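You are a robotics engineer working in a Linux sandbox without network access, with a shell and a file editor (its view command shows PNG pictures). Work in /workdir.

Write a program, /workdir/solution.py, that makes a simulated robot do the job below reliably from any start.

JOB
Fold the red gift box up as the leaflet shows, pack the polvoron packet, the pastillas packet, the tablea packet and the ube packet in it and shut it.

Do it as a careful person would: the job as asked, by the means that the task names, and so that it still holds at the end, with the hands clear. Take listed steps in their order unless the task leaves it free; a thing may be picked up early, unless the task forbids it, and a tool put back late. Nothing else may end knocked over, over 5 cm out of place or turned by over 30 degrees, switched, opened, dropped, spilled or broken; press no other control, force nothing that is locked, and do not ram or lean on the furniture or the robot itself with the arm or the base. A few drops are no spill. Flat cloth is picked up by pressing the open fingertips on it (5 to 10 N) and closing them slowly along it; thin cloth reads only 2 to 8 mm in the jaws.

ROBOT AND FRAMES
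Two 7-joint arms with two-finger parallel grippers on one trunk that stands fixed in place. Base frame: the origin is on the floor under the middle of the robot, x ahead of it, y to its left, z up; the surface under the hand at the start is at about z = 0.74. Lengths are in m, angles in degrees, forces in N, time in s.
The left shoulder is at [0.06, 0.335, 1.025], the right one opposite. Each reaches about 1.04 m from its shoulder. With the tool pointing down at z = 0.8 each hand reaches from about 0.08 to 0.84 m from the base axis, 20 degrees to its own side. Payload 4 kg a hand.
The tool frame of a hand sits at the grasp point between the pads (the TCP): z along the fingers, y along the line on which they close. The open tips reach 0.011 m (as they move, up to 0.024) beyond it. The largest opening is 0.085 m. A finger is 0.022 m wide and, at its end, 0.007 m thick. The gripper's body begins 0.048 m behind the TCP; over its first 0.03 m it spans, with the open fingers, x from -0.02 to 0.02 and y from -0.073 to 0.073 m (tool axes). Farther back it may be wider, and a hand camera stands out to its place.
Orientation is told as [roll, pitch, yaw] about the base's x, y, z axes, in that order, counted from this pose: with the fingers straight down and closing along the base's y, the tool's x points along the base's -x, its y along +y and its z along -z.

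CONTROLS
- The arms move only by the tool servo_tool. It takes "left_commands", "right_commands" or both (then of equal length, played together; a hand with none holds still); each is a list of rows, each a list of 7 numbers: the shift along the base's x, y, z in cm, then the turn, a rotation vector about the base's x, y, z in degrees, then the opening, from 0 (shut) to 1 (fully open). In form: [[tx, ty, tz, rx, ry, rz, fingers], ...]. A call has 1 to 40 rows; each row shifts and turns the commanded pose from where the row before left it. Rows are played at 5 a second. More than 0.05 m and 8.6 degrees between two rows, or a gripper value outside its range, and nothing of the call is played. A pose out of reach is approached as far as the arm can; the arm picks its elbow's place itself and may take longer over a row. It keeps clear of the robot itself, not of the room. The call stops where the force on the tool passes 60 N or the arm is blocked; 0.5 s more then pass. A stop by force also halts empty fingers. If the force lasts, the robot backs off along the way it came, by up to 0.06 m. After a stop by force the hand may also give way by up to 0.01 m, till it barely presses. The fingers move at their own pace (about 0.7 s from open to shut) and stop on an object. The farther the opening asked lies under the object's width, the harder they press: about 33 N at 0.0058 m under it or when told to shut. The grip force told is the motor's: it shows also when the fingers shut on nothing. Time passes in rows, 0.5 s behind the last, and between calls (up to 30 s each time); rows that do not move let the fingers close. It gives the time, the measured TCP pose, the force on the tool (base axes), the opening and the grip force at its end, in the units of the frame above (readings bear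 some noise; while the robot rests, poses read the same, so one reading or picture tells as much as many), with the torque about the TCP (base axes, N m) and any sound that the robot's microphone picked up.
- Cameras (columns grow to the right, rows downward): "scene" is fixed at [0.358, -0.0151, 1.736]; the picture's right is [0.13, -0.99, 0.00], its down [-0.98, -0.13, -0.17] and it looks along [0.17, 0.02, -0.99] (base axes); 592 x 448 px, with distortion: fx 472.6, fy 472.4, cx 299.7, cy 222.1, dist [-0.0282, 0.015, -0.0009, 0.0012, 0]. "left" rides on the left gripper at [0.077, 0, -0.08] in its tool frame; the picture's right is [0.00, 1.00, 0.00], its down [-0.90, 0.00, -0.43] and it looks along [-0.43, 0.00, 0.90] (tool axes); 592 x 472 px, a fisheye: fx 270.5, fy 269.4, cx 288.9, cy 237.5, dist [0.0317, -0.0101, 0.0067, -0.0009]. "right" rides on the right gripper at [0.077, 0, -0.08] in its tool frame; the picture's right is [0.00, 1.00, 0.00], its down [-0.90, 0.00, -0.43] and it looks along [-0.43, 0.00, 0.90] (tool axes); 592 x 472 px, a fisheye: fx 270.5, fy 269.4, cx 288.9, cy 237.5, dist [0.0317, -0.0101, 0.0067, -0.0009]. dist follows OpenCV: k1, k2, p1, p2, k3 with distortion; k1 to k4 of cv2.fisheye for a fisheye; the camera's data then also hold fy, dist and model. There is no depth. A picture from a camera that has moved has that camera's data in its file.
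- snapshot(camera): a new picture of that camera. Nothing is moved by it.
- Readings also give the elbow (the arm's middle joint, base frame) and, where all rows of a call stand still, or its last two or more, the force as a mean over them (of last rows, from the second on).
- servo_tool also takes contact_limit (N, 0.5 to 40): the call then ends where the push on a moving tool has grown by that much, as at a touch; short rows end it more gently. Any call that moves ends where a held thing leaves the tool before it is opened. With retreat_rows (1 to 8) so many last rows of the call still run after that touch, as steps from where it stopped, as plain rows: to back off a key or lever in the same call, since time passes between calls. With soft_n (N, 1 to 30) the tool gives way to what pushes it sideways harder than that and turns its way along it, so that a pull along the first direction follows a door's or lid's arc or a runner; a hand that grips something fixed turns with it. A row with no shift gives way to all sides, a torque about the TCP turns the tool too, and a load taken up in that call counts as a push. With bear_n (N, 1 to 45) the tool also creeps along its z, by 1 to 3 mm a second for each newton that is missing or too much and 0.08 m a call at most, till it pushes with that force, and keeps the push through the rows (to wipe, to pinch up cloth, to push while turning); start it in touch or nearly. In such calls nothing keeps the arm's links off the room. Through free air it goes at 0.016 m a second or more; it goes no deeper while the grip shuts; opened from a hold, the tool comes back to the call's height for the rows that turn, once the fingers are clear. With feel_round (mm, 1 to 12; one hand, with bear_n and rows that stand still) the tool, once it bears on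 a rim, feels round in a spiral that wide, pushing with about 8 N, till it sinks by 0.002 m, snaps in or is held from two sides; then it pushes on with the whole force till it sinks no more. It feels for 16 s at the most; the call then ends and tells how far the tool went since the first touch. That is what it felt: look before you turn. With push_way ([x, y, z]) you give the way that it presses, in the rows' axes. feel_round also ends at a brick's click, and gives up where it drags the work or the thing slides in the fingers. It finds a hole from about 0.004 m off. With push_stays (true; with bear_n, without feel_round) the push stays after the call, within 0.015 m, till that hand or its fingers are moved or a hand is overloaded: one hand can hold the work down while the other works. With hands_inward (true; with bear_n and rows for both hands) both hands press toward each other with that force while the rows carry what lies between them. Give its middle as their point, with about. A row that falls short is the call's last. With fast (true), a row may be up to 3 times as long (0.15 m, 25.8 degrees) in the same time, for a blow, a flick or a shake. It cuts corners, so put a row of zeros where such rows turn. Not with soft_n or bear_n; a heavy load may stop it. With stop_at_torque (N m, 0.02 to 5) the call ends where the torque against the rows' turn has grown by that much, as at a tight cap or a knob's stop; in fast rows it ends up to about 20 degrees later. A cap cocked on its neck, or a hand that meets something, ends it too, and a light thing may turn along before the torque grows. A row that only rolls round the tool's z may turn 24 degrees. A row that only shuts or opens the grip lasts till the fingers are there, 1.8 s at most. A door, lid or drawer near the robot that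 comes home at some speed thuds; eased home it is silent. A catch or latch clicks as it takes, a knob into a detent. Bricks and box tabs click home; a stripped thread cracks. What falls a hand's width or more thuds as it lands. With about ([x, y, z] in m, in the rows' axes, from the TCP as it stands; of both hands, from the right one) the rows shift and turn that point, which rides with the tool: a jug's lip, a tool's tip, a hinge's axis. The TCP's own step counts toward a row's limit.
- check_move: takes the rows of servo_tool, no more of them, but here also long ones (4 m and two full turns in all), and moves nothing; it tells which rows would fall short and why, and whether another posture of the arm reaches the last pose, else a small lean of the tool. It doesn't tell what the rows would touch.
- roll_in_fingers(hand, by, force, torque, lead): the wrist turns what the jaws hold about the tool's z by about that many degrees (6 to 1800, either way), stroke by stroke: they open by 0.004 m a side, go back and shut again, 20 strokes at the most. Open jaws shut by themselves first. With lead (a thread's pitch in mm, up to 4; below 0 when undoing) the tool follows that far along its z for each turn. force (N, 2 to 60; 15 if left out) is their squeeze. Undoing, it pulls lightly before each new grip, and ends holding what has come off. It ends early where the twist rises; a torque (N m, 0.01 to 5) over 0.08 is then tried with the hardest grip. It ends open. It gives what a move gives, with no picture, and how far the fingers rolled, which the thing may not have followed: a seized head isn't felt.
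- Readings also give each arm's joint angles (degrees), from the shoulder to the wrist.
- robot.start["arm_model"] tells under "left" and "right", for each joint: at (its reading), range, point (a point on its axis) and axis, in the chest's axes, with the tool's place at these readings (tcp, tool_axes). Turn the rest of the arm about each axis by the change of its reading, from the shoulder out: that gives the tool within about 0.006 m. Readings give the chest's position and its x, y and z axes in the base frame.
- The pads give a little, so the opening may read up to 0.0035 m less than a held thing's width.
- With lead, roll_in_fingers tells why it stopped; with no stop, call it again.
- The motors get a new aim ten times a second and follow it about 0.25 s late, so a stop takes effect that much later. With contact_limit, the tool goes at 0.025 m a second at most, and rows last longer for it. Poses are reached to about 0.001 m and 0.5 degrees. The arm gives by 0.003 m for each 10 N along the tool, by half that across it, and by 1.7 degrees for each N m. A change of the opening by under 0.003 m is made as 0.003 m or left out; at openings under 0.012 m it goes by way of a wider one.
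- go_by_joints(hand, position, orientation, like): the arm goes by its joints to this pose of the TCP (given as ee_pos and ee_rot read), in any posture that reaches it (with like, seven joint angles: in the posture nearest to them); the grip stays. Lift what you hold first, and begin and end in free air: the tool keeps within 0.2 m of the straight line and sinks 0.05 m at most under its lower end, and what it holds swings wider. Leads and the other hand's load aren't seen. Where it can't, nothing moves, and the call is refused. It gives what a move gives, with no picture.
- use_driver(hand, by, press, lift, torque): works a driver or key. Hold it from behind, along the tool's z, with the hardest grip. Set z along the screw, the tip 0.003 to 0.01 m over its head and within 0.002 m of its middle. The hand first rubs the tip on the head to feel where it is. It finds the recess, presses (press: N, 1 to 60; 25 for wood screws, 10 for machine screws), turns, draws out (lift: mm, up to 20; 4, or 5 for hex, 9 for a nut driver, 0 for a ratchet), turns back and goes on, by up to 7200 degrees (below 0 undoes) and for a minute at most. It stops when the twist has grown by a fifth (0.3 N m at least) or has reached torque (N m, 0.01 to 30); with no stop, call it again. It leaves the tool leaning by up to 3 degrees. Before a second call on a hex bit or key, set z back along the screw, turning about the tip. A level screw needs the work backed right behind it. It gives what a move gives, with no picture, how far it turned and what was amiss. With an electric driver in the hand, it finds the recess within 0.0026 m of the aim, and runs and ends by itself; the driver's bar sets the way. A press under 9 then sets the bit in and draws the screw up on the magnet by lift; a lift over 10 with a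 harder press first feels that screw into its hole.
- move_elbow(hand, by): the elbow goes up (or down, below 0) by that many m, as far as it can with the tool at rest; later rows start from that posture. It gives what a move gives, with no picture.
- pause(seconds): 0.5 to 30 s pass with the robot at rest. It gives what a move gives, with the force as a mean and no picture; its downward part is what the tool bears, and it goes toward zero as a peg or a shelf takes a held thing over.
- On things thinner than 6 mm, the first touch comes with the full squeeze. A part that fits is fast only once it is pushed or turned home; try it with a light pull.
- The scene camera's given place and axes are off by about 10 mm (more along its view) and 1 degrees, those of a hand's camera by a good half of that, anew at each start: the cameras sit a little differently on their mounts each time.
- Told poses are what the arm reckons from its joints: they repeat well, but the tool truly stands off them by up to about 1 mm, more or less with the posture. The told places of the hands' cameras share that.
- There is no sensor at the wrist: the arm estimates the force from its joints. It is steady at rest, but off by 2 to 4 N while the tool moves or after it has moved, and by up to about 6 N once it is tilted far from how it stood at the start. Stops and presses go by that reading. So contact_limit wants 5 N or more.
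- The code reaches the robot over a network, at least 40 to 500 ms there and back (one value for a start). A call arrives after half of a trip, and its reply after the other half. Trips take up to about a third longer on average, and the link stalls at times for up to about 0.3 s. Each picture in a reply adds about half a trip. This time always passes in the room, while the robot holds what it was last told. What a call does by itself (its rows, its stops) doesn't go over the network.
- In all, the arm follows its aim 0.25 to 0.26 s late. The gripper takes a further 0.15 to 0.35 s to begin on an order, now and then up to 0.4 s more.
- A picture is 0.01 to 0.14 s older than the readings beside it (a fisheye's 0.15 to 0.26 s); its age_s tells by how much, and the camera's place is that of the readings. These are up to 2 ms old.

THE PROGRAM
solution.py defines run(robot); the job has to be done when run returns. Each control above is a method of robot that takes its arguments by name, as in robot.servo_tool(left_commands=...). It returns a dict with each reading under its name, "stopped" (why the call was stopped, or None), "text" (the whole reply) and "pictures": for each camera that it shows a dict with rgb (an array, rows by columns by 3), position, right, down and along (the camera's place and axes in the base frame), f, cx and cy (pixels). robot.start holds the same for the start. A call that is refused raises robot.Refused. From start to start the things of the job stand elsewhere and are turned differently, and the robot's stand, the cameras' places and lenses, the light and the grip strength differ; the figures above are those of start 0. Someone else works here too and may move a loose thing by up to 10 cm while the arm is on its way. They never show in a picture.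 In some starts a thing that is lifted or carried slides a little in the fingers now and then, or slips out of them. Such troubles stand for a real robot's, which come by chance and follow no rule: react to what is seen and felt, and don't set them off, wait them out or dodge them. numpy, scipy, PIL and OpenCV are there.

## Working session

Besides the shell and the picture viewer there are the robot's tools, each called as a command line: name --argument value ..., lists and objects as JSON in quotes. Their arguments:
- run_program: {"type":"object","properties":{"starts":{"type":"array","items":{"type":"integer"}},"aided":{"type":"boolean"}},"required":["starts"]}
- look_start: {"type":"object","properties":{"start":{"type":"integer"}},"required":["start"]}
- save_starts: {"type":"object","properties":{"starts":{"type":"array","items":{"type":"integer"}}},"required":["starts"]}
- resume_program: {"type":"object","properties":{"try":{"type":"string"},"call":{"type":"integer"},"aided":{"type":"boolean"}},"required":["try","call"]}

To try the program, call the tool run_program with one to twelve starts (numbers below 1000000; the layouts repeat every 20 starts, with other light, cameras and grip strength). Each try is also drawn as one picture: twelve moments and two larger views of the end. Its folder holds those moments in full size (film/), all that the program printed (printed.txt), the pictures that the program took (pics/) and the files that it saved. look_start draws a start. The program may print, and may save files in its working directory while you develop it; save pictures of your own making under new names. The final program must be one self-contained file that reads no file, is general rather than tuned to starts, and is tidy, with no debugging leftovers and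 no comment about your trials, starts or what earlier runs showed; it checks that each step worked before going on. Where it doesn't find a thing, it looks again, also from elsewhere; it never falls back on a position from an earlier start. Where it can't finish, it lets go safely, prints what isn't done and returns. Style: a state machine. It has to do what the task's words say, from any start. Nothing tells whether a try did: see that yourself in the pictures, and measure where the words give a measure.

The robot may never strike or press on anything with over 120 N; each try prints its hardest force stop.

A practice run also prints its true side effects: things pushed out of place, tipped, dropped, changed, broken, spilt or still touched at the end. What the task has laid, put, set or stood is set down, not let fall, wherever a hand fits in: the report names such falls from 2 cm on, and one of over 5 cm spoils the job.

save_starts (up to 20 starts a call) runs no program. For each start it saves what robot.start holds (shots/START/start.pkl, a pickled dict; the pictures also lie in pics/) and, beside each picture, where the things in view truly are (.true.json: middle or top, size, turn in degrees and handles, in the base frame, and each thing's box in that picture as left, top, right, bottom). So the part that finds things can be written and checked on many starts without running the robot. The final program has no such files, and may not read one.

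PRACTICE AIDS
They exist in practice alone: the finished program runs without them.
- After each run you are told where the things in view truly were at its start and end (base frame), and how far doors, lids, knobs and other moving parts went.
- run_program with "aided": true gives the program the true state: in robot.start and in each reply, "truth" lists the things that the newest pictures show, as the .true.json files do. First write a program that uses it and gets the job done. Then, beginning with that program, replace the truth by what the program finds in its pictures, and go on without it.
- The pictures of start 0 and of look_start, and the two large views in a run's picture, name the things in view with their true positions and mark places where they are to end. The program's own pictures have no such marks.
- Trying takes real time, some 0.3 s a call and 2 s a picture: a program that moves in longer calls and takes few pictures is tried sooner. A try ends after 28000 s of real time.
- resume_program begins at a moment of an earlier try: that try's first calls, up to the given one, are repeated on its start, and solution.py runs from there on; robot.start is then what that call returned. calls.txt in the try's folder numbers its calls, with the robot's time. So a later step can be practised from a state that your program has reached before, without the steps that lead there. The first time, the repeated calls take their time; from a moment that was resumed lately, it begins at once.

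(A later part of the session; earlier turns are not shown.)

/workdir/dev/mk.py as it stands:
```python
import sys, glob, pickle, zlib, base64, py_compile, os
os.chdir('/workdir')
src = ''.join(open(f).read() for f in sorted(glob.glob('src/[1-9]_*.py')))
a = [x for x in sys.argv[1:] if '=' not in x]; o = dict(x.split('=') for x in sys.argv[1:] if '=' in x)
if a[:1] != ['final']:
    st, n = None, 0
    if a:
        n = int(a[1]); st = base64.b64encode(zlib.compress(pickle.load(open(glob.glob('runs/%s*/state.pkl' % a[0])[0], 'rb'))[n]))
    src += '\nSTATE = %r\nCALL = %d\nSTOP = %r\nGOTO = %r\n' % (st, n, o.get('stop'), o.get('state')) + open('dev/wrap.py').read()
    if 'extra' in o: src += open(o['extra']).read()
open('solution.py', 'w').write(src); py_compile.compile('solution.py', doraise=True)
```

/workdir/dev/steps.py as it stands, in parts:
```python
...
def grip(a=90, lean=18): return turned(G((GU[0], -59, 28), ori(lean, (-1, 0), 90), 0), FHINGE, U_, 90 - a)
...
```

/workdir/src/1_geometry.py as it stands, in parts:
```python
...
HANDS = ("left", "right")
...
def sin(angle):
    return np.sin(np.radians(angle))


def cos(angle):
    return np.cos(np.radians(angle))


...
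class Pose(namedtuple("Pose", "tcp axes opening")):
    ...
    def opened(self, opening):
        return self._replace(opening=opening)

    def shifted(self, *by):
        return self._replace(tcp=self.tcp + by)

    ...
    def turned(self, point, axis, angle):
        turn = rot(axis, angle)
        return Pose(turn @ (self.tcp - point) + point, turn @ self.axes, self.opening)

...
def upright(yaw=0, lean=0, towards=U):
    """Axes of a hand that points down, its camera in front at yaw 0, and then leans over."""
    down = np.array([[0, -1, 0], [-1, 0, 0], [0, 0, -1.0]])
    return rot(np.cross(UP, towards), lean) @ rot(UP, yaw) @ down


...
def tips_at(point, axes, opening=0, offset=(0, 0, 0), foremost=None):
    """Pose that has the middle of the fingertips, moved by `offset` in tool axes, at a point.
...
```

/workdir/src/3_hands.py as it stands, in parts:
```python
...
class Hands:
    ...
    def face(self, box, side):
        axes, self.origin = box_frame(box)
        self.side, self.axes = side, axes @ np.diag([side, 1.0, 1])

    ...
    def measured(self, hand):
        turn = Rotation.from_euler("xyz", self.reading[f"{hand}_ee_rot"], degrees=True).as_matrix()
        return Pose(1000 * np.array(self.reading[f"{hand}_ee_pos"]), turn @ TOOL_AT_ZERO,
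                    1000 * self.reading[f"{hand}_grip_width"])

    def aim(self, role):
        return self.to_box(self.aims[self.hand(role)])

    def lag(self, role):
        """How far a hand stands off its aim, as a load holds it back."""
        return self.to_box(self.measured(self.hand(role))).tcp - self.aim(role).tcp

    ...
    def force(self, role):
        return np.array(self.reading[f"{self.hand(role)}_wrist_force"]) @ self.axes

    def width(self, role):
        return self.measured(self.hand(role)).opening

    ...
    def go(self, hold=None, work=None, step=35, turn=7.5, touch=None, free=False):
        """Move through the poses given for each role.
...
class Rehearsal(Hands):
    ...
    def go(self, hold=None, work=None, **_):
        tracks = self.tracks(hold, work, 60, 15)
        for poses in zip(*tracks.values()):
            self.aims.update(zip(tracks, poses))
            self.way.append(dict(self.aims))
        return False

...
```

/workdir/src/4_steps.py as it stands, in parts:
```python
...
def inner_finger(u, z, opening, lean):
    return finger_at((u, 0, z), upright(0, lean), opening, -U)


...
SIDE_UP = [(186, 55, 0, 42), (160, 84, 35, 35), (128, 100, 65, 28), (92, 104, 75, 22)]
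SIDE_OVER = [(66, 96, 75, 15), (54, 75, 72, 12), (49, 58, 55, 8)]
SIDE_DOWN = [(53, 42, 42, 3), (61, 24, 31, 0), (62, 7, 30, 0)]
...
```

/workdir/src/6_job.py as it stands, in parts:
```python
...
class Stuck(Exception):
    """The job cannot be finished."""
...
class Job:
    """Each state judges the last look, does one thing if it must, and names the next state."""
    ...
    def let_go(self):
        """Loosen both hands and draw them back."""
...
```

```bash
cd /workdir; cat > dev/x.py <<'E'

def A(tag):
    T = SPY.T; s = 'left' if SPY.job.hands.side < 0 else 'right'
    w, r, i = (T['red gift box %s %s' % (s, n)]['now'] for n in ('outer wall', 'wall top', 'inner wall'))
    u = 93.2 + 63 * cos(w) + 6.9 * cos(w + r) + 60.4 * cos(w + r + i); z = 1.5 + 63 * sin(w) + 6.9 * sin(w + r) + 60.4 * sin(w + r + i)
    H = SPY.job.hands
    print('%-12s W %.1f R %.1f I %.1f sum %.1f tab u %.1f z %.1f  w %.1f F %s %s' % (tag, w, r, i, w + r + i, u, z, H.width('work'), np.round(H.force('work')), 'CLICK' * ('click' in H.reading['text'])))

def fold_side(hands, grip):
    def tipped(angle):
        return grip.turned(np.array([-93, 0, 0]), V, -angle).shifted(0, 0, angle / 3)
    hands.go(hold=[tipped(angle) for angle in (3, 6, 9, 11)])
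    hands.go(work=[inner_finger(245, 110, 0, 42)], free=True)
    hands.go(work=[inner_finger(240, 36, 0, 42), inner_finger(203, 27, 0, 42)], step=12)
    hands.go(hold=[tipped(angle) for angle in (9, 6, 3, 0)])
    for keys, step in ((SIDE_UP, 8), (SIDE_OVER, 6), (SIDE_DOWN, 5)):
        hands.go(work=[inner_finger(*key) for key in keys], step=step); A('keys')
    for opening, z in ((24, 8), (20, 9), (16, 9), (12, 8), (8, 7)):
        hands.go(work=[inner_finger(91.5 - opening, z, opening, 0)] * 3); A('sq%d' % opening)
    squeeze = inner_finger(81.3, 7, 10, 0)
    hands.go(work=[squeeze.opened(0)] * 3); A('shut')
    rim = tips_at((89, 0, 66), upright())
    hands.go(work=[squeeze.opened(36)] * 3 + [tips_at((90, 0, 85), upright(), 36)] + [rim.shifted(0, 0, 24)] * 3, free=True); A('open')
    hands.go(work=[rim.shifted(0, 0, 6)])
    for d in (5, 9, 13, 17):
        hands.go(work=[rim.shifted(0, 0, -d)], step=3); A('press%d' % d)
    for du in (-3, -6, 0, 4):
        hands.go(work=[rim.shifted(du, 0, -13)], step=3); A('shift%d' % du)
    hands.go(work=[rim.shifted(0, 0, 10), rim.shifted(10, -10, 60)]); A('off')
    raise Stuck('dev')
E
python3 dev/mk.py 056_start10 166 extra=dev/x.py
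```

```text
(no output)
```

resume_program --try "056_start10" --call 166 --aided true

```text
start 10: the program crashed; ended at 343 s after 0 calls; force stops 0; side effects: none; picture: runs/057_start10/film.png
truly, at the start (base frame, m): red gift box middle [0.417, -0.008, 0.741], turned -120.0 degrees; polvoron packet middle [0.422, 0.264, 0.751], turned -91.0 degrees; red gift box inside top [0.421, -0.01, 0.743], turned -120.0 degrees; pastillas packet middle [0.534, 0.246, 0.75], turned -105.0 degrees; tablea packet middle [0.388, -0.314, 0.752], turned -80.0 degrees; ube packet middle [0.511, -0.325, 0.749], turned -77.0 degrees; red gift box left inner wall middle [0.515, 0.16, 0.741], turned to 0.0 degrees (shut 90.0, open 0.0); red gift box left wall top middle [0.498, 0.13, 0.741], turned to 0.0 degrees (shut 90.0, open 0.0); red gift box left outer wall middle [0.48, 0.1, 0.741], turned to -0.0 degrees (shut 90.0, open 0.0); red gift box left back ear middle [0.553, 0.048, 0.741], turned to 0.0 degrees (shut 90.0, open 0.0); red gift box left front ear middle [0.399, 0.138, 0.741], turned to -0.0 degrees (shut 90.0, open 0.0); red gift box left lid wing middle [0.626, -0.008, 0.741], turned to 0.0 degrees (shut 90.0, open 0.0); red gift box back wall middle [0.495, -0.053, 0.741], turned to -0.0 degrees (shut 90.0, open 0.0); red gift box front wall middle [0.339, 0.038, 0.741], turned to 0.0 degrees (shut 90.0, open 0.0); red gift box right lid wing middle [0.52, -0.19, 0.741], turned to 0.0 degrees (shut 90.0, open 0.0); red gift box lid middle [0.572, -0.098, 0.741], turned to -0.0 degrees (shut 90.0, open 0.0)
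truly, at the end (base frame, m): red gift box middle [0.487, -0.025, 0.741], turned -90.0 degrees; polvoron packet middle [0.422, 0.264, 0.751], turned -91.0 degrees; red gift box inside top [0.491, -0.025, 0.743], turned -90.0 degrees; pastillas packet middle [0.534, 0.246, 0.75], turned -105.0 degrees; tablea packet middle [0.388, -0.314, 0.752], turned -80.0 degrees; ube packet middle [0.511, -0.325, 0.749], turned -77.0 degrees; red gift box right lid wing middle [0.566, -0.131, 0.859], turned to -1.3 degrees (shut 90.0, open 0.0); red gift box left lid wing middle [0.565, 0.08, 0.86], turned to -0.6 degrees (shut 90.0, open 0.0); red gift box right wall top middle [0.488, -0.116, 0.805], turned to 88.2 degrees (shut 90.0, open 0.0); red gift box left inner wall middle [0.487, 0.169, 0.744], turned to 1.3 degrees (shut 90.0, open 0.0); red gift box left wall top middle [0.487, 0.134, 0.742], turned to 1.2 degrees (shut 90.0, open 0.0); red gift box right outer wall middle [0.488, -0.119, 0.773], turned to 89.6 degrees (shut 90.0, open 0.0); red gift box right inner wall middle [0.487, -0.112, 0.774], turned to 91.1 degrees (shut 90.0, open 0.0); red gift box left back ear middle [0.52, 0.068, 0.772], turned to 82.3 degrees (shut 90.0, open 0.0); red gift box right back ear middle [0.521, -0.115, 0.772], turned to 89.5 degrees (shut 90.0, open 0.0); red gift box left front ear middle [0.454, 0.067, 0.772], turned to 84.6 degrees (shut 90.0, open 0.0)
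truly, parts that move: red gift box left inner wall turns from 90 (shut) to 0 (open) degrees: 0 at the start, 0 to 1.8 on the way, 1.3 at the end; red gift box left wall top turns from 90 (shut) to 0 (open) degrees: 0 at the start, -0.1 to 6.8 on the way, 1.2 at the end; red gift box left outer wall turns from 90 (shut) to 0 (open) degrees: -0 at the start, -0 to 6.3 on the way, 0.7 at the end; red gift box left back ear turns from 90 (shut) to 0 (open) degrees: 0 at the start, -13.4 to 159.6 on the way, 82.3 at the end; red gift box left front ear turns from 90 (shut) to 0 (open) degrees: -0 at the start, -0 to 165.9 on the way, 84.6 at the end; red gift box left lid wing turns from 90 (shut) to 0 (open) degrees: 0 at the start, -0.6 to 0.5 on the way, -0.6 at the end; red gift box back wall turns from 90 (shut) to 0 (open) degrees: -0 at the start, -0.5 to 148.7 on the way, 89.2 at the end; red gift box front wall turns from 90 (shut) to 0 (open) degrees: 0 at the start, 0 to 130.4 on the way, 89.3 at the end
Traceback (most recent call last):
  File "solution.py", line 1437, in run
    try: _run(s)
         ~~~~^^^
  File "solution.py", line 1342, in run
    job.run()
    ~~~~~~~^^
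  File "solution.py", line 1081, in run
    self.state = getattr(self, self.state)()
                 ~~~~~~~~~~~~~~~~~~~~~~~~~^^
  File "solution.py", line 1421, in g
    try: return f(job)
                ~^^^^^
  File "solution.py", line 1260, in sides
    self.arrange([step], [(x, 0, 0, SIDE_SIGN[side]) for x in (490, 515, 540)])
    ~~~~~~~~~~~~^^^^^^^^^^^^^^^^^^^^^^^^^^^^^^^^^^^^^^^^^^^^^^^^^^^^^^^^^^^^^^^
  File "solution.py", line 1172, in arrange
    goal, side = next((option for option in options if self.reaches(steps, *option)), options[0])
                 ~~~~^^^^^^^^^^^^^^^^^^^^^^^^^^^^^^^^^^^^^^^^^^^^^^^^^^^^^^^^^^^^^^^^^^^^^^^^^^^^
  File "solution.py", line 1172, in <genexpr>
    goal, side = next((option for option in options if self.reaches(steps, *option)), options[0])
                                                       ~~~~~~~~~~~~^^^^^^^^^^^^^^^^
  File "solution.py", line 1163, in reaches
    step(rehearsal, box)
    ~~~~^^^^^^^^^^^^^^^^
  File "solution.py", line 1258, in step
    fold_side(hands, take_wall(hands) if self.latched else take_ears(hands, box))
    ~~~~~~~~~^^^^^^^^^^^^^^^^^^^^^^^^^^^^^^^^^^^^^^^^^^^^^^^^^^^^^^^^^^^^^^^^^^^^
  File "solution.py", line 1457, in fold_side
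    hands.go(work=[inner_finger(*key) for key in keys], step=step); A('keys')
                                                                    ~^^^^^^^^
  File "solution.py", line 1444, in A
    w, r, i = (T['red gift box %s %s' % (s, n)]['now'] for n in ('outer wall', 'wall top', 'inner wall'))
    ^^^^^^^
  File "solution.py", line 1444, in <genexpr>
    w, r, i = (T['red gift box %s %s' % (s, n)]['now'] for n in ('outer wall', 'wall top', 'inner wall'))
               ~^^^^^^^^^^^^^^^^^^^^^^^^^^^^^^^
KeyError: 'red gift box right outer wall'
```

```bash
cd /workdir; sed -i "s/^def A(tag):/def A(tag, H=None):\n    if isinstance(H, Rehearsal): return/; s/A('\([a-z]*\)')/A('\1', hands)/g; s/A('\([a-z]*\)%d' % \([a-z]*\))/A('\1%d' % \2, hands)/g; s/^    raise Stuck('dev')/    if not isinstance(hands, Rehearsal): raise Stuck('dev')/" dev/x.py; grep -n "A(" dev/x.py | cut -c1-160; python3 dev/mk.py 056_start10 166 extra=dev/x.py
```

```text
2:def A(tag, H=None):
18:        hands.go(work=[inner_finger(*key) for key in keys], step=step); A('keys', hands)
20:        hands.go(work=[inner_finger(91.5 - opening, z, opening, 0)] * 3); A('sq%d' % opening, hands)
22:    hands.go(work=[squeeze.opened(0)] * 3); A('shut', hands)
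24:    hands.go(work=[squeeze.opened(36)] * 3 + [tips_at((90, 0, 85), upright(), 36)] + [rim.shifted(0, 0, 24)] * 3, free=True); A('open', hands)
27:        hands.go(work=[rim.shifted(0, 0, -d)], step=3); A('press%d' % d, hands)
29:        hands.go(work=[rim.shifted(du, 0, -13)], step=3); A('shift%d' % du, hands)
30:    hands.go(work=[rim.shifted(0, 0, 10), rim.shifted(10, -10, 60)]); A('off', hands)
```

resume_program --try "056_start10" --call 166 --aided true

```text
start 10: the program ran to its end; ended at 403 s after 32 calls; force stops 0; side effects: none; picture: runs/058_start10/film.png
truly, at the start (base frame, m): red gift box middle [0.417, -0.008, 0.741], turned -120.0 degrees; polvoron packet middle [0.422, 0.264, 0.751], turned -91.0 degrees; red gift box inside top [0.421, -0.01, 0.743], turned -120.0 degrees; pastillas packet middle [0.534, 0.246, 0.75], turned -105.0 degrees; tablea packet middle [0.388, -0.314, 0.752], turned -80.0 degrees; ube packet middle [0.511, -0.325, 0.749], turned -77.0 degrees; red gift box left inner wall middle [0.515, 0.16, 0.741], turned to 0.0 degrees (shut 90.0, open 0.0); red gift box left wall top middle [0.498, 0.13, 0.741], turned to 0.0 degrees (shut 90.0, open 0.0); red gift box left outer wall middle [0.48, 0.1, 0.741], turned to -0.0 degrees (shut 90.0, open 0.0); red gift box left back ear middle [0.553, 0.048, 0.741], turned to 0.0 degrees (shut 90.0, open 0.0); red gift box left front ear middle [0.399, 0.138, 0.741], turned to -0.0 degrees (shut 90.0, open 0.0); red gift box left lid wing middle [0.626, -0.008, 0.741], turned to 0.0 degrees (shut 90.0, open 0.0); red gift box back wall middle [0.495, -0.053, 0.741], turned to -0.0 degrees (shut 90.0, open 0.0); red gift box front wall middle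 [0.339, 0.038, 0.741], turned to 0.0 degrees (shut 90.0, open 0.0); red gift box right lid wing middle [0.52, -0.19, 0.741], turned to 0.0 degrees (shut 90.0, open 0.0); red gift box lid middle [0.572, -0.098, 0.741], turned to -0.0 degrees (shut 90.0, open 0.0)
truly, at the end (base frame, m): red gift box middle [0.488, -0.025, 0.741], turned -90.0 degrees; polvoron packet middle [0.422, 0.264, 0.751], turned -91.0 degrees; red gift box inside top [0.492, -0.025, 0.743], turned -90.0 degrees; pastillas packet middle [0.534, 0.246, 0.75], turned -105.0 degrees; tablea packet middle [0.388, -0.314, 0.752], turned -80.0 degrees; ube packet middle [0.511, -0.325, 0.749], turned -77.0 degrees; red gift box right wall top middle [0.488, -0.115, 0.805], turned to 87.6 degrees (shut 90.0, open 0.0); red gift box right lid wing middle [0.566, -0.13, 0.86], turned to -1.3 degrees (shut 90.0, open 0.0); red gift box lid middle [0.566, -0.025, 0.859], turned to -17.5 degrees (shut 90.0, open 0.0); red gift box right front ear middle [0.454, -0.115, 0.772], turned to 89.5 degrees (shut 90.0, open 0.0); red gift box right inner wall middle [0.488, -0.111, 0.774], turned to 91.7 degrees (shut 90.0, open 0.0); red gift box right outer wall middle [0.488, -0.118, 0.773], turned to 89.6 degrees (shut 90.0, open 0.0); red gift box tuck flap middle [0.593, -0.025, 0.94], turned to -0.0 degrees (shut 90.0, open 0.0); red gift box right back ear middle [0.521, -0.115, 0.772], turned to 89.5 degrees (shut 90.0, open 0.0); red gift box left lid wing middle [0.566, 0.081, 0.86], turned to -0.6 degrees (shut 90.0, open 0.0); red gift box front wall middle [0.428, -0.024, 0.773], turned to 89.3 degrees (shut 90.0, open 0.0)
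truly, parts that move: red gift box left inner wall turns from 90 (shut) to 0 (open) degrees: 0 at the start, 0 to 107.5 on the way, 86.4 at the end; red gift box left wall top turns from 90 (shut) to 0 (open) degrees: 0 at the start, 0 to 99 on the way, 93.1 at the end; red gift box left outer wall turns from 90 (shut) to 0 (open) degrees: -0 at the start, -0 to 90.4 on the way, 89.6 at the end; red gift box left back ear turns from 90 (shut) to 0 (open) degrees: 0 at the start, 0 to 90.1 on the way, 89.5 at the end; red gift box left front ear turns from 90 (shut) to 0 (open) degrees: -0 at the start, -0 to 90.1 on the way, 89.5 at the end; red gift box left lid wing turns from 90 (shut) to 0 (open) degrees: 0 at the start, -0.6 to 0 on the way, -0.6 at the end; red gift box back wall turns from 90 (shut) to 0 (open) degrees: -0 at the start, -0 to 89.2 on the way, 89.1 at the end; red gift box front wall turns from 90 (shut) to 0 (open) degrees: 0 at the start, 0 to 89.3 on the way, 89.3 at the end
keys         W 88.9 R 6.7 I 5.9 sum 101.5 tab u 81.7 z 130.5  w 75.2 F [-1.  2. -1.] 
keys         W 90.4 R 93.0 I 8.4 sum 191.8 tab u 26.7 z 51.7  w 54.8 F [-1.  2. -0.] 
keys         W 90.0 R 99.0 I 59.9 sum 248.9 tab u 64.6 z 7.1  w 31.6 F [-2. -0.  1.] 
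sq24         W 89.5 R 88.2 I 75.9 sum 253.6 tab u 69.8 z 6.8  w 25.6 F [-3.  1. -0.] 
sq20         W 88.8 R 79.3 I 84.5 sum 252.6 tab u 69.7 z 8.3  w 29.6 F [-2. -0. -1.] 
sq16         W 89.5 R 71.1 I 103.3 sum 263.9 tab u 80.8 z 6.7  w 14.8 F [-1. -0. -2.] 
sq12         W 89.8 R 69.5 I 107.5 sum 266.8 tab u 83.6 z 6.6  w 12.4 F [-3. -1.  0.] 
sq8          W 89.9 R 73.4 I 106.8 sum 270.1 tab u 86.8 z 6.1  w 9.2 F [-5.  1.  4.] 
shut         W 89.9 R 73.7 I 106.6 sum 270.2 tab u 86.9 z 6.0  w 9.2 F [-3.  1.  4.] 
open         W 89.7 R 76.6 I 102.5 sum 268.8 tab u 85.6 z 5.7  w 0.0 F [-1.  1. -0.] 
press5       W 90.4 R 81.5 I 97.8 sum 269.7 tab u 85.6 z 5.1  w 0.0 F [-1. -2. 10.] CLICK
press9       W 90.4 R 86.4 I 93.2 sum 270.0 tab u 85.9 z 4.5  w 0.0 F [-0. -4. 17.] 
press13      W 90.4 R 91.4 I 89.0 sum 270.8 tab u 86.7 z 3.9  w 0.0 F [ 1. -5. 23.] 
press17      W 90.4 R 94.0 I 86.4 sum 270.8 tab u 86.7 z 3.6  w 0.0 F [ 3. -7. 31.] 
shift-3      W 90.4 R 94.0 I 86.4 sum 270.8 tab u 86.7 z 3.6  w 0.0 F [ 5. -5. 25.] 
shift-6      W 90.4 R 94.0 I 86.4 sum 270.8 tab u 86.7 z 3.6  w 0.0 F [ 8. -4. 24.] 
shift0       W 90.4 R 94.0 I 86.4 sum 270.8 tab u 86.7 z 3.6  w 0.0 F [-2. -3. 22.] 
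shift4       W 89.6 R 94.0 I 86.4 sum 270.0 tab u 86.8 z 3.7  w 0.0 F [-6. -1. 19.] 
off          W 89.6 R 93.1 I 86.4 sum 269.1 tab u 85.8 z 3.8  w 0.0 F [ 1. -0. -0.] 
Not finished: dev; stopped at the step 'sides'.
```

```bash
cd /workdir; cat > dev/xa.py <<'E'

def A(tag, H=None):
    if isinstance(H, Rehearsal): return
    T = SPY.T; s = 'left' if SPY.job.hands.side < 0 else 'right'
    try: w, r, i = (T['red gift box %s %s' % (s, n)]['now'] for n in ('outer wall', 'wall top', 'inner wall'))
    except KeyError: return
    u = 93.2 + 63 * cos(w) + 6.9 * cos(w + r) + 60.4 * cos(w + r + i); z = 1.5 + 63 * sin(w) + 6.9 * sin(w + r) + 60.4 * sin(w + r + i)
    H = SPY.job.hands
    print('%-10s W %.1f R %.1f I %.1f sum %.1f tab u %.1f z %.1f  w %.1f F %s %s' % (tag, w, r, i, w + r + i, u, z, H.width('work'), np.round(H.force('work')), 'CLICK' * ('click' in H.reading['text'])))
E
cat dev/xa.py > dev/x.py; cat >> dev/x.py <<'E'

def exp(job):
    hands = job.hands; hands.face(job.box, -1)
    hands.aims = {h: hands.measured(h).opened(0) for h in HANDS}
    rim = tips_at((89, 0, 66), upright())
    hands.go(work=[rim.shifted(0, 0, 6)]); A('start')
    for d in (5, 9, 13, 17):
        hands.go(work=[rim.shifted(0, 0, -d)], step=3); A('press%d' % d, hands)
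    for du in (3, 6, 0, -4, -8):
        hands.go(work=[rim.shifted(du, 0, -11)], step=3); A('shift%d' % du, hands)
    hands.go(work=[rim.shifted(0, 0, 10), rim.shifted(10, -10, 60)]); A('off', hands)
    raise Stuck('dev')
Job.sides = exp
E
python3 dev/mk.py 056_start10 166 extra=dev/x.py
```

```text
(no output)
```

resume_program --try "056_start10" --call 186 --aided true

```text
start 10: the program ran to its end; ended at 404 s after 13 calls; force stops 0; side effects: none; picture: runs/059_start10/film.png
truly, at the start (base frame, m): red gift box middle [0.417, -0.008, 0.741], turned -120.0 degrees; polvoron packet middle [0.422, 0.264, 0.751], turned -91.0 degrees; red gift box inside top [0.421, -0.01, 0.743], turned -120.0 degrees; pastillas packet middle [0.534, 0.246, 0.75], turned -105.0 degrees; tablea packet middle [0.388, -0.314, 0.752], turned -80.0 degrees; ube packet middle [0.511, -0.325, 0.749], turned -77.0 degrees; red gift box left inner wall middle [0.515, 0.16, 0.741], turned to 0.0 degrees (shut 90.0, open 0.0); red gift box left wall top middle [0.498, 0.13, 0.741], turned to 0.0 degrees (shut 90.0, open 0.0); red gift box left outer wall middle [0.48, 0.1, 0.741], turned to -0.0 degrees (shut 90.0, open 0.0); red gift box left back ear middle [0.553, 0.048, 0.741], turned to 0.0 degrees (shut 90.0, open 0.0); red gift box left front ear middle [0.399, 0.138, 0.741], turned to -0.0 degrees (shut 90.0, open 0.0); red gift box left lid wing middle [0.626, -0.008, 0.741], turned to 0.0 degrees (shut 90.0, open 0.0); red gift box back wall middle [0.495, -0.053, 0.741], turned to -0.0 degrees (shut 90.0, open 0.0); red gift box front wall middle [0.339, 0.038, 0.741], turned to 0.0 degrees (shut 90.0, open 0.0); red gift box right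 lid wing middle [0.52, -0.19, 0.741], turned to 0.0 degrees (shut 90.0, open 0.0); red gift box lid middle [0.572, -0.098, 0.741], turned to -0.0 degrees (shut 90.0, open 0.0)
truly, at the end (base frame, m): red gift box middle [0.488, -0.024, 0.741], turned -90.0 degrees; polvoron packet middle [0.422, 0.264, 0.751], turned -91.0 degrees; red gift box inside top [0.492, -0.024, 0.743], turned -90.0 degrees; pastillas packet middle [0.534, 0.246, 0.75], turned -105.0 degrees; tablea packet middle [0.388, -0.314, 0.752], turned -80.0 degrees; ube packet middle [0.511, -0.325, 0.749], turned -77.0 degrees; red gift box right wall top middle [0.488, -0.114, 0.805], turned to 87.6 degrees (shut 90.0, open 0.0); red gift box right lid wing middle [0.567, -0.129, 0.859], turned to -1.3 degrees (shut 90.0, open 0.0); red gift box right front ear middle [0.455, -0.114, 0.772], turned to 89.5 degrees (shut 90.0, open 0.0); red gift box right inner wall middle [0.488, -0.111, 0.774], turned to 91.7 degrees (shut 90.0, open 0.0); red gift box lid middle [0.566, -0.024, 0.859], turned to -17.5 degrees (shut 90.0, open 0.0); red gift box right outer wall middle [0.488, -0.118, 0.773], turned to 89.6 degrees (shut 90.0, open 0.0); red gift box tuck flap middle [0.593, -0.024, 0.94], turned to -0.0 degrees (shut 90.0, open 0.0); red gift box right back ear middle [0.521, -0.114, 0.772], turned to 89.5 degrees (shut 90.0, open 0.0); red gift box left lid wing middle [0.566, 0.081, 0.859], turned to -0.6 degrees (shut 90.0, open 0.0); red gift box front wall middle [0.428, -0.024, 0.773], turned to 89.3 degrees (shut 90.0, open 0.0)
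truly, parts that move: red gift box left inner wall turns from 90 (shut) to 0 (open) degrees: 0 at the start, 0 to 110.3 on the way, 64.2 at the end; red gift box left wall top turns from 90 (shut) to 0 (open) degrees: 0 at the start, 0 to 97.5 on the way, 52.1 at the end; red gift box left outer wall turns from 90 (shut) to 0 (open) degrees: -0 at the start, -0 to 90.5 on the way, 90.5 at the end; red gift box left back ear turns from 90 (shut) to 0 (open) degrees: 0 at the start, 0 to 90.2 on the way, 90.2 at the end; red gift box left front ear turns from 90 (shut) to 0 (open) degrees: -0 at the start, -0 to 90.1 on the way, 90.1 at the end; red gift box left lid wing turns from 90 (shut) to 0 (open) degrees: 0 at the start, -0.6 to 0 on the way, -0.6 at the end; red gift box back wall turns from 90 (shut) to 0 (open) degrees: -0 at the start, -0 to 89.2 on the way, 88.9 at the end; red gift box front wall turns from 90 (shut) to 0 (open) degrees: 0 at the start, 0 to 89.3 on the way, 89.3 at the end
start      W 89.9 R 69.5 I 109.1 sum 268.5 tab u 85.3 z 6.5  w 0.0 F [-1.  1.  1.] 
press5     W 90.0 R 69.6 I 108.9 sum 268.5 tab u 85.2 z 6.5  w 0.0 F [ 0. -3. 14.] 
press9     W 90.0 R 69.6 I 108.9 sum 268.5 tab u 85.2 z 6.5  w 0.0 F [ 1. -3. 20.] 
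press13    W 90.4 R 69.3 I 109.2 sum 268.9 tab u 85.1 z 6.5  w 0.0 F [ 2. -5. 27.] 
press17    W 90.4 R 69.4 I 109.1 sum 268.9 tab u 85.1 z 6.5  w 0.0 F [ 3. -8. 35.] 
shift3     W 89.8 R 70.0 I 108.4 sum 268.2 tab u 85.0 z 6.5  w 0.0 F [-2. -4. 25.] 
shift6     W 89.8 R 70.0 I 108.4 sum 268.2 tab u 85.0 z 6.5  w 0.0 F [-6. -2. 22.] 
shift0     W 90.4 R 69.3 I 109.1 sum 268.8 tab u 85.0 z 6.5  w 0.0 F [-0. -4. 23.] 
shift-4    W 90.4 R 69.3 I 109.0 sum 268.7 tab u 84.9 z 6.5  w 0.0 F [ 5. -3. 24.] 
shift-8    W 90.5 R 69.3 I 109.0 sum 268.8 tab u 84.9 z 6.5  w 0.0 F [11. -5. 24.] 
off        W 90.5 R 52.1 I 64.2 sum 206.8 tab u 33.3 z 41.5  w 0.0 F [-2.  1. -1.] 
Not finished: dev; stopped at the step 'sides'.
```

```bash
cd /workdir; cat dev/xa.py > dev/x.py; cat >> dev/x.py <<'E'

def fold_side(hands, grip):
    def tipped(angle):
        return grip.turned(np.array([-93, 0, 0]), V, -angle).shifted(0, 0, angle / 3)
    hands.go(hold=[tipped(angle) for angle in (3, 6, 9, 11)])
    hands.go(work=[inner_finger(245, 110, 0, 42)], free=True)
    hands.go(work=[inner_finger(240, 36, 0, 42), inner_finger(203, 27, 0, 42)], step=12)
    hands.go(hold=[tipped(angle) for angle in (9, 6, 3, 0)])
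    for keys, step in ((SIDE_UP, 8), (SIDE_OVER, 6), (SIDE_DOWN, 5)):
        hands.go(work=[inner_finger(*key) for key in keys], step=step)
    A('keys', hands)
    for u, z in ((66, 8), (70, 9), (74, 10), (78, 11), (80, 11), (82, 11), (84, 11), (86, 11), (86, 9), (86, 7), (86, 5)):
        hands.go(work=[inner_finger(u, z, 30, 0)], step=2); A('u%d z%d' % (u, z), hands)
    squeeze = inner_finger(72, 9, 36, 0)
    rim = tips_at((89, 0, 66), upright())
    hands.go(work=[squeeze] * 3 + [tips_at((90, 0, 85), upright(), 36)] + [rim.shifted(0, 0, 24)] * 3, free=True); A('open', hands)
    hands.go(work=[rim.shifted(0, 0, 6)])
    for d in (5, 9):
        hands.go(work=[rim.shifted(0, 0, -d)], step=3); A('press%d' % d, hands)
    hands.go(work=[rim.shifted(0, 0, 10), rim.shifted(10, -10, 60)]); A('off', hands)
    let_go(hands, grip)
E
python3 dev/mk.py 056_start10 125 extra=dev/x.py stop=pack
```

```text
(no output)
```

resume_program --try "056_start10" --call 125 --aided true

```text
start 10: the program ran to its end; ended at 596 s after 172 calls; force stops 1, the hardest at 60 N; side effects: none; picture: runs/060_start10/film.png
truly, at the start (base frame, m): red gift box middle [0.417, -0.008, 0.741], turned -120.0 degrees; polvoron packet middle [0.422, 0.264, 0.751], turned -91.0 degrees; red gift box inside top [0.421, -0.01, 0.743], turned -120.0 degrees; pastillas packet middle [0.534, 0.246, 0.75], turned -105.0 degrees; tablea packet middle [0.388, -0.314, 0.752], turned -80.0 degrees; ube packet middle [0.511, -0.325, 0.749], turned -77.0 degrees; red gift box left inner wall middle [0.515, 0.16, 0.741], turned to 0.0 degrees (shut 90.0, open 0.0); red gift box left wall top middle [0.498, 0.13, 0.741], turned to 0.0 degrees (shut 90.0, open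 0.0); red gift box left outer wall middle [0.48, 0.1, 0.741], turned to -0.0 degrees (shut 90.0, open 0.0); red gift box left back ear middle [0.553, 0.048, 0.741], turned to 0.0 degrees (shut 90.0, open 0.0); red gift box left front ear middle [0.399, 0.138, 0.741], turned to -0.0 degrees (shut 90.0, open 0.0); red gift box left lid wing middle [0.626, -0.008, 0.741], turned to 0.0 degrees (shut 90.0, open 0.0); red gift box back wall middle [0.495, -0.053, 0.741], turned to -0.0 degrees (shut 90.0, open 0.0); red gift box front wall middle [0.339, 0.038, 0.741], turned to 0.0 degrees (shut 90.0, open 0.0); red gift box right lid wing middle [0.52, -0.19, 0.741], turned to 0.0 degrees (shut 90.0, open 0.0); red gift box lid middle [0.572, -0.098, 0.741], turned to -0.0 degrees (shut 90.0, open 0.0)
truly, at the end (base frame, m): red gift box middle [0.489, -0.019, 0.741], turned -89.0 degrees; polvoron packet middle [0.422, 0.264, 0.751], turned -91.0 degrees; red gift box inside top [0.493, -0.019, 0.743], turned -89.0 degrees; pastillas packet middle [0.535, 0.251, 0.75], turned -102.0 degrees; tablea packet middle [0.388, -0.314, 0.752], turned -80.0 degrees; ube packet middle [0.511, -0.325, 0.749], turned -77.0 degrees; red gift box left lid wing middle [0.592, 0.089, 0.851], turned to -0.5 degrees (shut 90.0, open 0.0); red gift box right lid wing middle [0.598, -0.122, 0.851], turned to -1.1 degrees (shut 90.0, open 0.0); red gift box right inner wall middle [0.492, -0.156, 0.784], turned to 37.2 degrees (shut 90.0, open 0.0); red gift box right wall top middle [0.492, -0.174, 0.756], turned to 78.5 degrees (shut 90.0, open 0.0); red gift box left inner wall middle [0.484, 0.175, 0.744], turned to 1.2 degrees (shut 90.0, open 0.0); red gift box right front ear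 middle [0.443, -0.113, 0.78], turned to 82.4 degrees (shut 90.0, open 0.0); red gift box left back ear middle [0.528, 0.076, 0.777], turned to 82.2 degrees (shut 90.0, open 0.0); red gift box right back ear middle [0.533, -0.112, 0.777], turned to 80.7 degrees (shut 90.0, open 0.0); red gift box left wall top middle [0.485, 0.141, 0.742], turned to 1.2 degrees (shut 90.0, open 0.0); red gift box left front ear middle [0.439, 0.072, 0.78], turned to 84.5 degrees (shut 90.0, open 0.0)
truly, parts that move: red gift box left inner wall turns from 90 (shut) to 0 (open) degrees: 0 at the start, 0 to 2.2 on the way, 1.2 at the end; red gift box left wall top turns from 90 (shut) to 0 (open) degrees: 0 at the start, -0.1 to 6.8 on the way, 1.2 at the end; red gift box left outer wall turns from 90 (shut) to 0 (open) degrees: -0 at the start, -0 to 7.2 on the way, 0.6 at the end; red gift box left back ear turns from 90 (shut) to 0 (open) degrees: 0 at the start, -13.4 to 159.6 on the way, 82.2 at the end; red gift box left front ear turns from 90 (shut) to 0 (open) degrees: -0 at the start, -0 to 165.9 on the way, 84.5 at the end; red gift box left lid wing turns from 90 (shut) to 0 (open) degrees: 0 at the start, -0.6 to 0.5 on the way, -0.5 at the end; red gift box back wall turns from 90 (shut) to 0 (open) degrees: -0 at the start, -0.5 to 148.7 on the way, 74.9 at the end; red gift box front wall turns from 90 (shut) to 0 (open) degrees: 0 at the start, 0 to 130.4 on the way, 65.7 at the end
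0.8 R 139.3 I 38.0 sum 178.1 tab u 90.5 z 8.8  w 29.6 F [-1.  0.  0.] 
u78 z11    W -0.1 R 136.3 I 41.3 sum 177.5 tab u 90.9 z 8.8  w 29.6 F [-4. -0. -0.] 
u80 z11    W -2.2 R 133.8 I 44.2 sum 175.8 tab u 91.3 z 8.7  w 29.6 F [-4. -1.  1.] 
u82 z11    W -2.8 R 129.3 I 49.0 sum 175.5 tab u 91.8 z 8.7  w 29.6 F [-4. -2.  0.] 
u84 z11    W -2.6 R 123.1 I 55.5 sum 176.0 tab u 92.4 z 8.8  w 29.6 F [-5. -0.  1.] 
u86 z11    W -2.6 R 116.4 I 62.5 sum 176.3 tab u 93.1 z 8.9  w 29.6 F [-3. -1.  1.] 
u86 z9     W -1.5 R 113.4 I 65.5 sum 177.4 tab u 93.3 z 9.0  w 29.6 F [-4. -2.  2.] 
u86 z7     W -0.7 R 112.6 I 66.3 sum 178.2 tab u 93.3 z 9.0  w 29.6 F [-4. -3.  4.] 
u86 z5     W 0.2 R 110.8 I 68.1 sum 179.1 tab u 93.3 z 9.1  w 30.0 F [-4. -1.  6.] 
open       W 0.2 R 110.8 I 56.3 sum 167.3 tab u 94.8 z 21.4  w 0.0 F [ 0. -1. -0.] 
press5     W 4.4 R 121.6 I 56.1 sum 182.1 tab u 91.6 z 9.7  w 0.0 F [ 0. -1.  1.] 
press9     W 4.4 R 121.6 I 56.0 sum 182.0 tab u 91.6 z 9.8  w 0.0 F [-1. -2.  2.] 
off        W 4.4 R 121.6 I 56.0 sum 182.0 tab u 91.6 z 9.8  w 0.0 F [-0. -1. -1.] 
keys       W 3.6 R 129.9 I 50.6 sum 184.1 tab u 91.1 z 6.1  w 30.8 F [-0. -1.  2.] 
u66 z8     W 3.8 R 129.9 I 50.7 sum 184.4 tab u 91.1 z 6.0  w 30.8 F [-1. -1.  0.] 
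u70 z9     W 4.0 R 129.8 I 50.7 sum 184.5 tab u 91.1 z 6.1  w 30.8 F [-2. -0.  1.] 
u74 z10    W 5.8 R 129.6 I 50.7 sum 186.1 tab u 90.9 z 6.3  w 30.8 F [ 0. -2.  1.] 
u78 z11    W 4.3 R 126.7 I 53.8 sum 184.8 tab u 91.3 z 6.4  w 31.2 F [-2. -0.  0.] 
u80 z11    W 0.4 R 123.6 I 57.5 sum 181.5 tab u 92.0 z 6.1  w 31.2 F [-2. -1.  1.] 
u82 z11    W -0.8 R 119.6 I 61.7 sum 180.5 tab u 92.5 z 6.1  w 31.2 F [-4. -1.  0.] 
u84 z11    W -1.0 R 115.6 I 65.8 sum 180.4 tab u 92.9 z 6.3  w 31.2 F [-4. -1.  0.] 
u86 z11    W -1.3 R 111.1 I 70.6 sum 180.4 tab u 93.4 z 6.1  w 31.2 F [-4. -1.  1.] 
u86 z9     W 0.0 R 108.0 I 73.7 sum 181.7 tab u 93.7 z 6.3  w 31.2 F [-4. -1.  3.] 
u86 z7     W 0.0 R 105.4 I 76.3 sum 181.7 tab u 94.0 z 6.4  w 29.2 F [-2. -1.  4.] 
u86 z5     W 0.0 R 105.4 I 76.3 sum 181.7 tab u 94.0 z 6.4  w 29.6 F [-3. -2.  7.] 
open       W 0.0 R 105.4 I 76.3 sum 181.7 tab u 94.0 z 6.4  w 0.0 F [-1. -1. -1.] 
press5     W 6.0 R 115.0 I 65.7 sum 186.7 tab u 92.3 z 7.0  w 0.0 F [ 1. -1.  1.] 
press9     W 6.0 R 115.0 I 65.6 sum 186.6 tab u 92.3 z 7.1  w 0.0 F [ 1. -1.  1.] 
off        W 6.0 R 115.0 I 65.6 sum 186.6 tab u 92.3 z 7.1  w 0.0 F [-1. -2.  0.] 
Not finished: could not lock the right side; stopped at the step 'sides'.
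```

```bash
cd /workdir; head -20 runs/060_start10/printed.txt
```

```text
keys       W 89.1 R 98.3 I 61.5 sum 248.9 tab u 65.6 z 7.3  w 31.6 F [-1.  0.  2.] 
u66 z8     W 89.1 R 97.6 I 63.5 sum 250.2 tab u 66.9 z 6.9  w 29.2 F [-4. -2.  0.] 
u70 z9     W 89.1 R 97.5 I 63.6 sum 250.2 tab u 66.9 z 6.9  w 29.2 F [-6. -1. -1.] 
u74 z10    W 89.1 R 97.4 I 63.8 sum 250.3 tab u 67.0 z 6.8  w 29.6 F [-7. -2. -1.] 
u78 z11    W 89.1 R 96.6 I 64.9 sum 250.6 tab u 67.3 z 6.8  w 29.6 F [-10.  -1.  -0.] 
u80 z11    W 89.1 R 95.7 I 66.0 sum 250.8 tab u 67.5 z 6.9  w 29.6 F [-9. -1. -0.] 
u82 z11    W 89.0 R 90.2 I 73.7 sum 252.9 tab u 69.6 z 6.9  w 29.6 F [-8. -0.  1.] 
u84 z11    W 89.0 R 86.5 I 79.0 sum 254.5 tab u 71.3 z 6.8  w 29.6 F [-9. -1. -0.] 
u86 z11    W 89.0 R 84.1 I 82.6 sum 255.7 tab u 72.5 z 6.8  w 29.6 F [-10.  -0.  -0.] 
u86 z9     W 89.0 R 83.3 I 83.6 sum 255.9 tab u 72.7 z 6.8  w 29.6 F [-9. -0.  2.] 
u86 z7     W 89.0 R 83.1 I 84.0 sum 256.1 tab u 73.0 z 6.8  w 30.0 F [-9. -1.  3.] 
u86 z5     W 89.0 R 82.9 I 84.2 sum 256.1 tab u 73.0 z 6.8  w 29.6 F [-8. -2.  5.] 
open       W 50.2 R 56.8 I 47.6 sum 154.6 tab u 76.9 z 82.4  w 0.0 F [-0. -2. -1.] 
press5     W 48.3 R 65.4 I 54.0 sum 167.7 tab u 73.3 z 67.7  w 0.0 F [ 2. -3. 12.] 
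press9     W 48.5 R 64.4 I 55.0 sum 167.9 tab u 73.2 z 67.7  w 0.0 F [ 3. -5. 19.] 
off        W 48.5 R 56.8 I 47.7 sum 153.0 tab u 79.3 z 82.8  w 0.0 F [-1. -2. -1.] 
sides: stopped in row 9 (right hand): the force on the tool passed its limit at 60 N (the readings are from after the stop); the commanded pose is now the measured one
keys       W 0.5 R 140.3 I 36.7 sum 177.5 tab u 90.5 z 9.0  w 31.6 F [ 0. -2.  5.] 
u66 z8     W 0.4 R 140.3 I 37.1 sum 177.8 tab u 90.5 z 8.6  w 31.2 F [-1. -2.  3.] 
u70 z9     W 0.6 R 140.1 I 37.2 sum 177.9 tab u 90.5 z 8.7  w 31.2 F [-1. -2.  1.] 
```

```bash
cd /workdir; python3 - <<'E'
s=open('dev/x.py').read()
a=s.index("    for u, z in ((66, 8)"); b=s.index("    rim = tips_at")
s=s[:a]+'''    for opening, z in ((24, 8), (20, 9), (16, 10), (13, 11), (10, 11), (10, 9), (10, 7), (10, 5)):
        hands.go(work=[inner_finger(91.5 - opening, z, opening, 0)] * 3); A('sq%d z%d' % (opening, z), hands)
    squeeze = inner_finger(81.3, 7, 10, 0).opened(36)
'''+s[b:]
s=s.replace("    let_go(hands, grip)\n","    let_go(hands, grip)\n    if not isinstance(hands, Rehearsal) and SPY.T['red gift box %s outer wall' % ('left' if hands.side < 0 else 'right')]['now'] < 80: raise Stuck('dev')\n")
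open('dev/x.py','w').write(s)
E
python3 dev/mk.py 056_start10 125 extra=dev/x.py stop=pack
```

```text
(no output)
```

resume_program --try "056_start10" --call 125 --aided true

```text
start 10: the program ran to its end; ended at 407 s after 77 calls; force stops 0; side effects: none; picture: runs/061_start10/film.png
truly, at the start (base frame, m): red gift box middle [0.417, -0.008, 0.741], turned -120.0 degrees; polvoron packet middle [0.422, 0.264, 0.751], turned -91.0 degrees; red gift box inside top [0.421, -0.01, 0.743], turned -120.0 degrees; pastillas packet middle [0.534, 0.246, 0.75], turned -105.0 degrees; tablea packet middle [0.388, -0.314, 0.752], turned -80.0 degrees; ube packet middle [0.511, -0.325, 0.749], turned -77.0 degrees; red gift box left inner wall middle [0.515, 0.16, 0.741], turned to 0.0 degrees (shut 90.0, open 0.0); red gift box left wall top middle [0.498, 0.13, 0.741], turned to 0.0 degrees (shut 90.0, open 0.0); red gift box left outer wall middle [0.48, 0.1, 0.741], turned to -0.0 degrees (shut 90.0, open 0.0); red gift box left back ear middle [0.553, 0.048, 0.741], turned to 0.0 degrees (shut 90.0, open 0.0); red gift box left front ear middle [0.399, 0.138, 0.741], turned to -0.0 degrees (shut 90.0, open 0.0); red gift box left lid wing middle [0.626, -0.008, 0.741], turned to 0.0 degrees (shut 90.0, open 0.0); red gift box back wall middle [0.495, -0.053, 0.741], turned to -0.0 degrees (shut 90.0, open 0.0); red gift box front wall middle [0.339, 0.038, 0.741], turned to 0.0 degrees (shut 90.0, open 0.0); red gift box right lid wing middle [0.52, -0.19, 0.741], turned to 0.0 degrees (shut 90.0, open 0.0); red gift box lid middle [0.572, -0.098, 0.741], turned to -0.0 degrees (shut 90.0, open 0.0)
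truly, at the end (base frame, m): red gift box middle [0.487, -0.025, 0.741], turned -90.0 degrees; polvoron packet middle [0.422, 0.264, 0.751], turned -91.0 degrees; red gift box inside top [0.491, -0.025, 0.743], turned -90.0 degrees; pastillas packet middle [0.534, 0.246, 0.75], turned -105.0 degrees; tablea packet middle [0.388, -0.314, 0.752], turned -80.0 degrees; ube packet middle [0.511, -0.325, 0.749], turned -77.0 degrees; red gift box right lid wing middle [0.57, -0.13, 0.859], turned to -1.3 degrees (shut 90.0, open 0.0); red gift box left lid wing middle [0.569, 0.081, 0.859], turned to -0.6 degrees (shut 90.0, open 0.0); red gift box right wall top middle [0.487, -0.115, 0.806], turned to 69.3 degrees (shut 90.0, open 0.0); red gift box left wall top middle [0.487, 0.065, 0.805], turned to 82.5 degrees (shut 90.0, open 0.0); red gift box tuck flap middle [0.598, -0.025, 0.938], turned to -0.0 degrees (shut 90.0, open 0.0); red gift box right outer wall middle [0.487, -0.118, 0.773], turned to 89.9 degrees (shut 90.0, open 0.0); red gift box right inner wall middle [0.487, -0.111, 0.776], turned to 109.4 degrees (shut 90.0, open 0.0); red gift box left outer wall middle [0.487, 0.069, 0.773], turned to 89.6 degrees (shut 90.0, open 0.0); red gift box right front ear middle [0.452, -0.115, 0.773], turned to 89.6 degrees (shut 90.0, open 0.0); red gift box right back ear middle [0.521, -0.115, 0.773], turned to 89.6 degrees (shut 90.0, open 0.0)
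truly, parts that move: red gift box left inner wall turns from 90 (shut) to 0 (open) degrees: 0 at the start, 0 to 110.1 on the way, 96.8 at the end; red gift box left wall top turns from 90 (shut) to 0 (open) degrees: 0 at the start, 0 to 89.8 on the way, 82.5 at the end; red gift box left outer wall turns from 90 (shut) to 0 (open) degrees: -0 at the start, -0 to 90.4 on the way, 89.6 at the end; red gift box left back ear turns from 90 (shut) to 0 (open) degrees: 0 at the start, 0 to 93.1 on the way, 89.5 at the end; red gift box left front ear turns from 90 (shut) to 0 (open) degrees: -0 at the start, -0 to 93.2 on the way, 89.5 at the end; red gift box left lid wing turns from 90 (shut) to 0 (open) degrees: 0 at the start, -0.6 to 0 on the way, -0.6 at the end; red gift box back wall turns from 90 (shut) to 0 (open) degrees: -0 at the start, -0 to 92.3 on the way, 87.3 at the end; red gift box front wall turns from 90 (shut) to 0 (open) degrees: 0 at the start, 0 to 92.3 on the way, 86.1 at the end
keys       W 89.3 R 98.4 I 62.3 sum 250.0 tab u 66.5 z 6.8  w 30.0 F [ 1. -2.  4.] 
sq24 z8    W 89.0 R 83.4 I 83.5 sum 255.9 tab u 72.7 z 6.8  w 23.2 F [ 1. -2.  2.] 
sq20 z9    W 89.7 R 69.7 I 107.1 sum 266.5 tab u 83.4 z 6.6  w 19.6 F [ 1. -1. -0.] 
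sq16 z10   W 89.7 R 69.7 I 107.1 sum 266.5 tab u 83.4 z 6.6  w 16.0 F [ 0. -2.  0.] 
sq13 z11   W 89.7 R 69.7 I 107.0 sum 266.4 tab u 83.3 z 6.6  w 12.8 F [-1. -3.  1.] 
sq10 z11   W 89.8 R 69.5 I 108.2 sum 267.5 tab u 84.3 z 6.6  w 11.6 F [-2. -2.  1.] 
sq10 z9    W 89.8 R 69.5 I 108.3 sum 267.6 tab u 84.4 z 6.6  w 11.2 F [-1. -3.  5.] 
sq10 z7    W 89.8 R 69.5 I 108.4 sum 267.7 tab u 84.5 z 6.6  w 11.2 F [-1. -4.  7.] 
sq10 z5    W 89.8 R 69.5 I 108.4 sum 267.7 tab u 84.5 z 6.6  w 11.2 F [-0. -3.  7.] 
open       W 89.8 R 69.6 I 108.3 sum 267.7 tab u 84.5 z 6.6  w 0.0 F [-2. -3. -1.] 
press5     W 89.8 R 70.0 I 107.8 sum 267.6 tab u 84.4 z 6.5  w 0.0 F [ 2. -2. 15.] 
press9     W 89.8 R 70.1 I 107.7 sum 267.6 tab u 84.4 z 6.5  w 0.0 F [ 3. -3. 21.] 
off        W 89.8 R 69.8 I 107.9 sum 267.5 tab u 84.3 z 6.6  w 0.0 F [ 0. -1. -1.] 
keys       W 90.1 R 89.8 I 69.1 sum 249.0 tab u 64.5 z 8.1  w 31.2 F [-3. -2.  2.] 
sq24 z8    W 89.3 R 85.5 I 79.9 sum 254.7 tab u 71.2 z 6.9  w 24.4 F [-1.  1.  1.] 
sq20 z9    W 89.0 R 79.9 I 88.7 sum 257.6 tab u 74.6 z 6.8  w 20.8 F [-2.  1.  0.] 
sq16 z10   W 89.5 R 71.0 I 103.5 sum 264.0 tab u 80.9 z 6.7  w 14.8 F [-2.  1. -1.] 
sq13 z11   W 89.6 R 70.4 I 104.8 sum 264.8 tab u 81.7 z 6.7  w 14.0 F [-4. -0. -0.] 
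sq10 z11   W 90.0 R 69.9 I 110.1 sum 270.0 tab u 86.7 z 6.5  w 9.2 F [-1.  0. -1.] 
sq10 z9    W 90.0 R 70.2 I 109.8 sum 270.0 tab u 86.7 z 6.4  w 9.2 F [-2.  1.  1.] 
sq10 z7    W 89.9 R 70.9 I 109.2 sum 270.0 tab u 86.8 z 6.4  w 9.2 F [-1. -1.  5.] 
sq10 z5    W 89.8 R 74.6 I 105.6 sum 270.0 tab u 86.8 z 6.0  w 9.2 F [-1. -1.  7.] 
open       W 89.7 R 75.5 I 103.7 sum 268.9 tab u 85.7 z 5.9  w 0.0 F [-3.  1. -3.] 
press5     W 89.9 R 80.6 I 98.7 sum 269.2 tab u 85.7 z 5.2  w 0.0 F [-1. -4. 11.] CLICK
press9     W 90.4 R 82.3 I 97.0 sum 269.7 tab u 85.6 z 5.0  w 0.0 F [ 1. -6. 17.] 
off        W 90.4 R 82.5 I 96.8 sum 269.7 tab u 85.6 z 5.0  w 0.0 F [-2.  0. -0.] 
Not finished: dev stop; stopped at the step 'pack'.
```

```bash
cd /workdir; cp dev/x.py dev/x_side.py; cat dev/xa.py > dev/x.py; cat >> dev/x.py <<'E'

def exp(job):
    hands = job.hands; hands.face(job.box, -1)
    hands.aims = {h: hands.measured(h).opened(0) for h in HANDS}
    p = hands.aim('work')
    for d in (0, 3, 6, 9, 12, 12, 15, 18):
        hands.go(work=[p.shifted(0, 0, -d)] * 2, step=3); A('down%d' % d); print('   tcp', hands.aim('work').tcp + hands.lag('work'))
    squeeze = inner_finger(81.3, 7, 10, 0)
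    hands.go(work=[p]); A('back')
    rim = tips_at((89, 0, 66), upright())
    hands.go(work=[squeeze.opened(36)] * 3 + [tips_at((90, 0, 85), upright(), 36)] + [rim.shifted(0, 0, 24)] * 3, free=True); A('open', hands)
    hands.go(work=[rim.shifted(0, 0, 6)])
    for d in (5, 9):
        hands.go(work=[rim.shifted(0, 0, -d)], step=3); A('press%d' % d, hands)
    raise Stuck('dev')
Job.sides = exp
E
python3 dev/mk.py 056_start10 166 extra=dev/x.py
```

```text
(no output)
```

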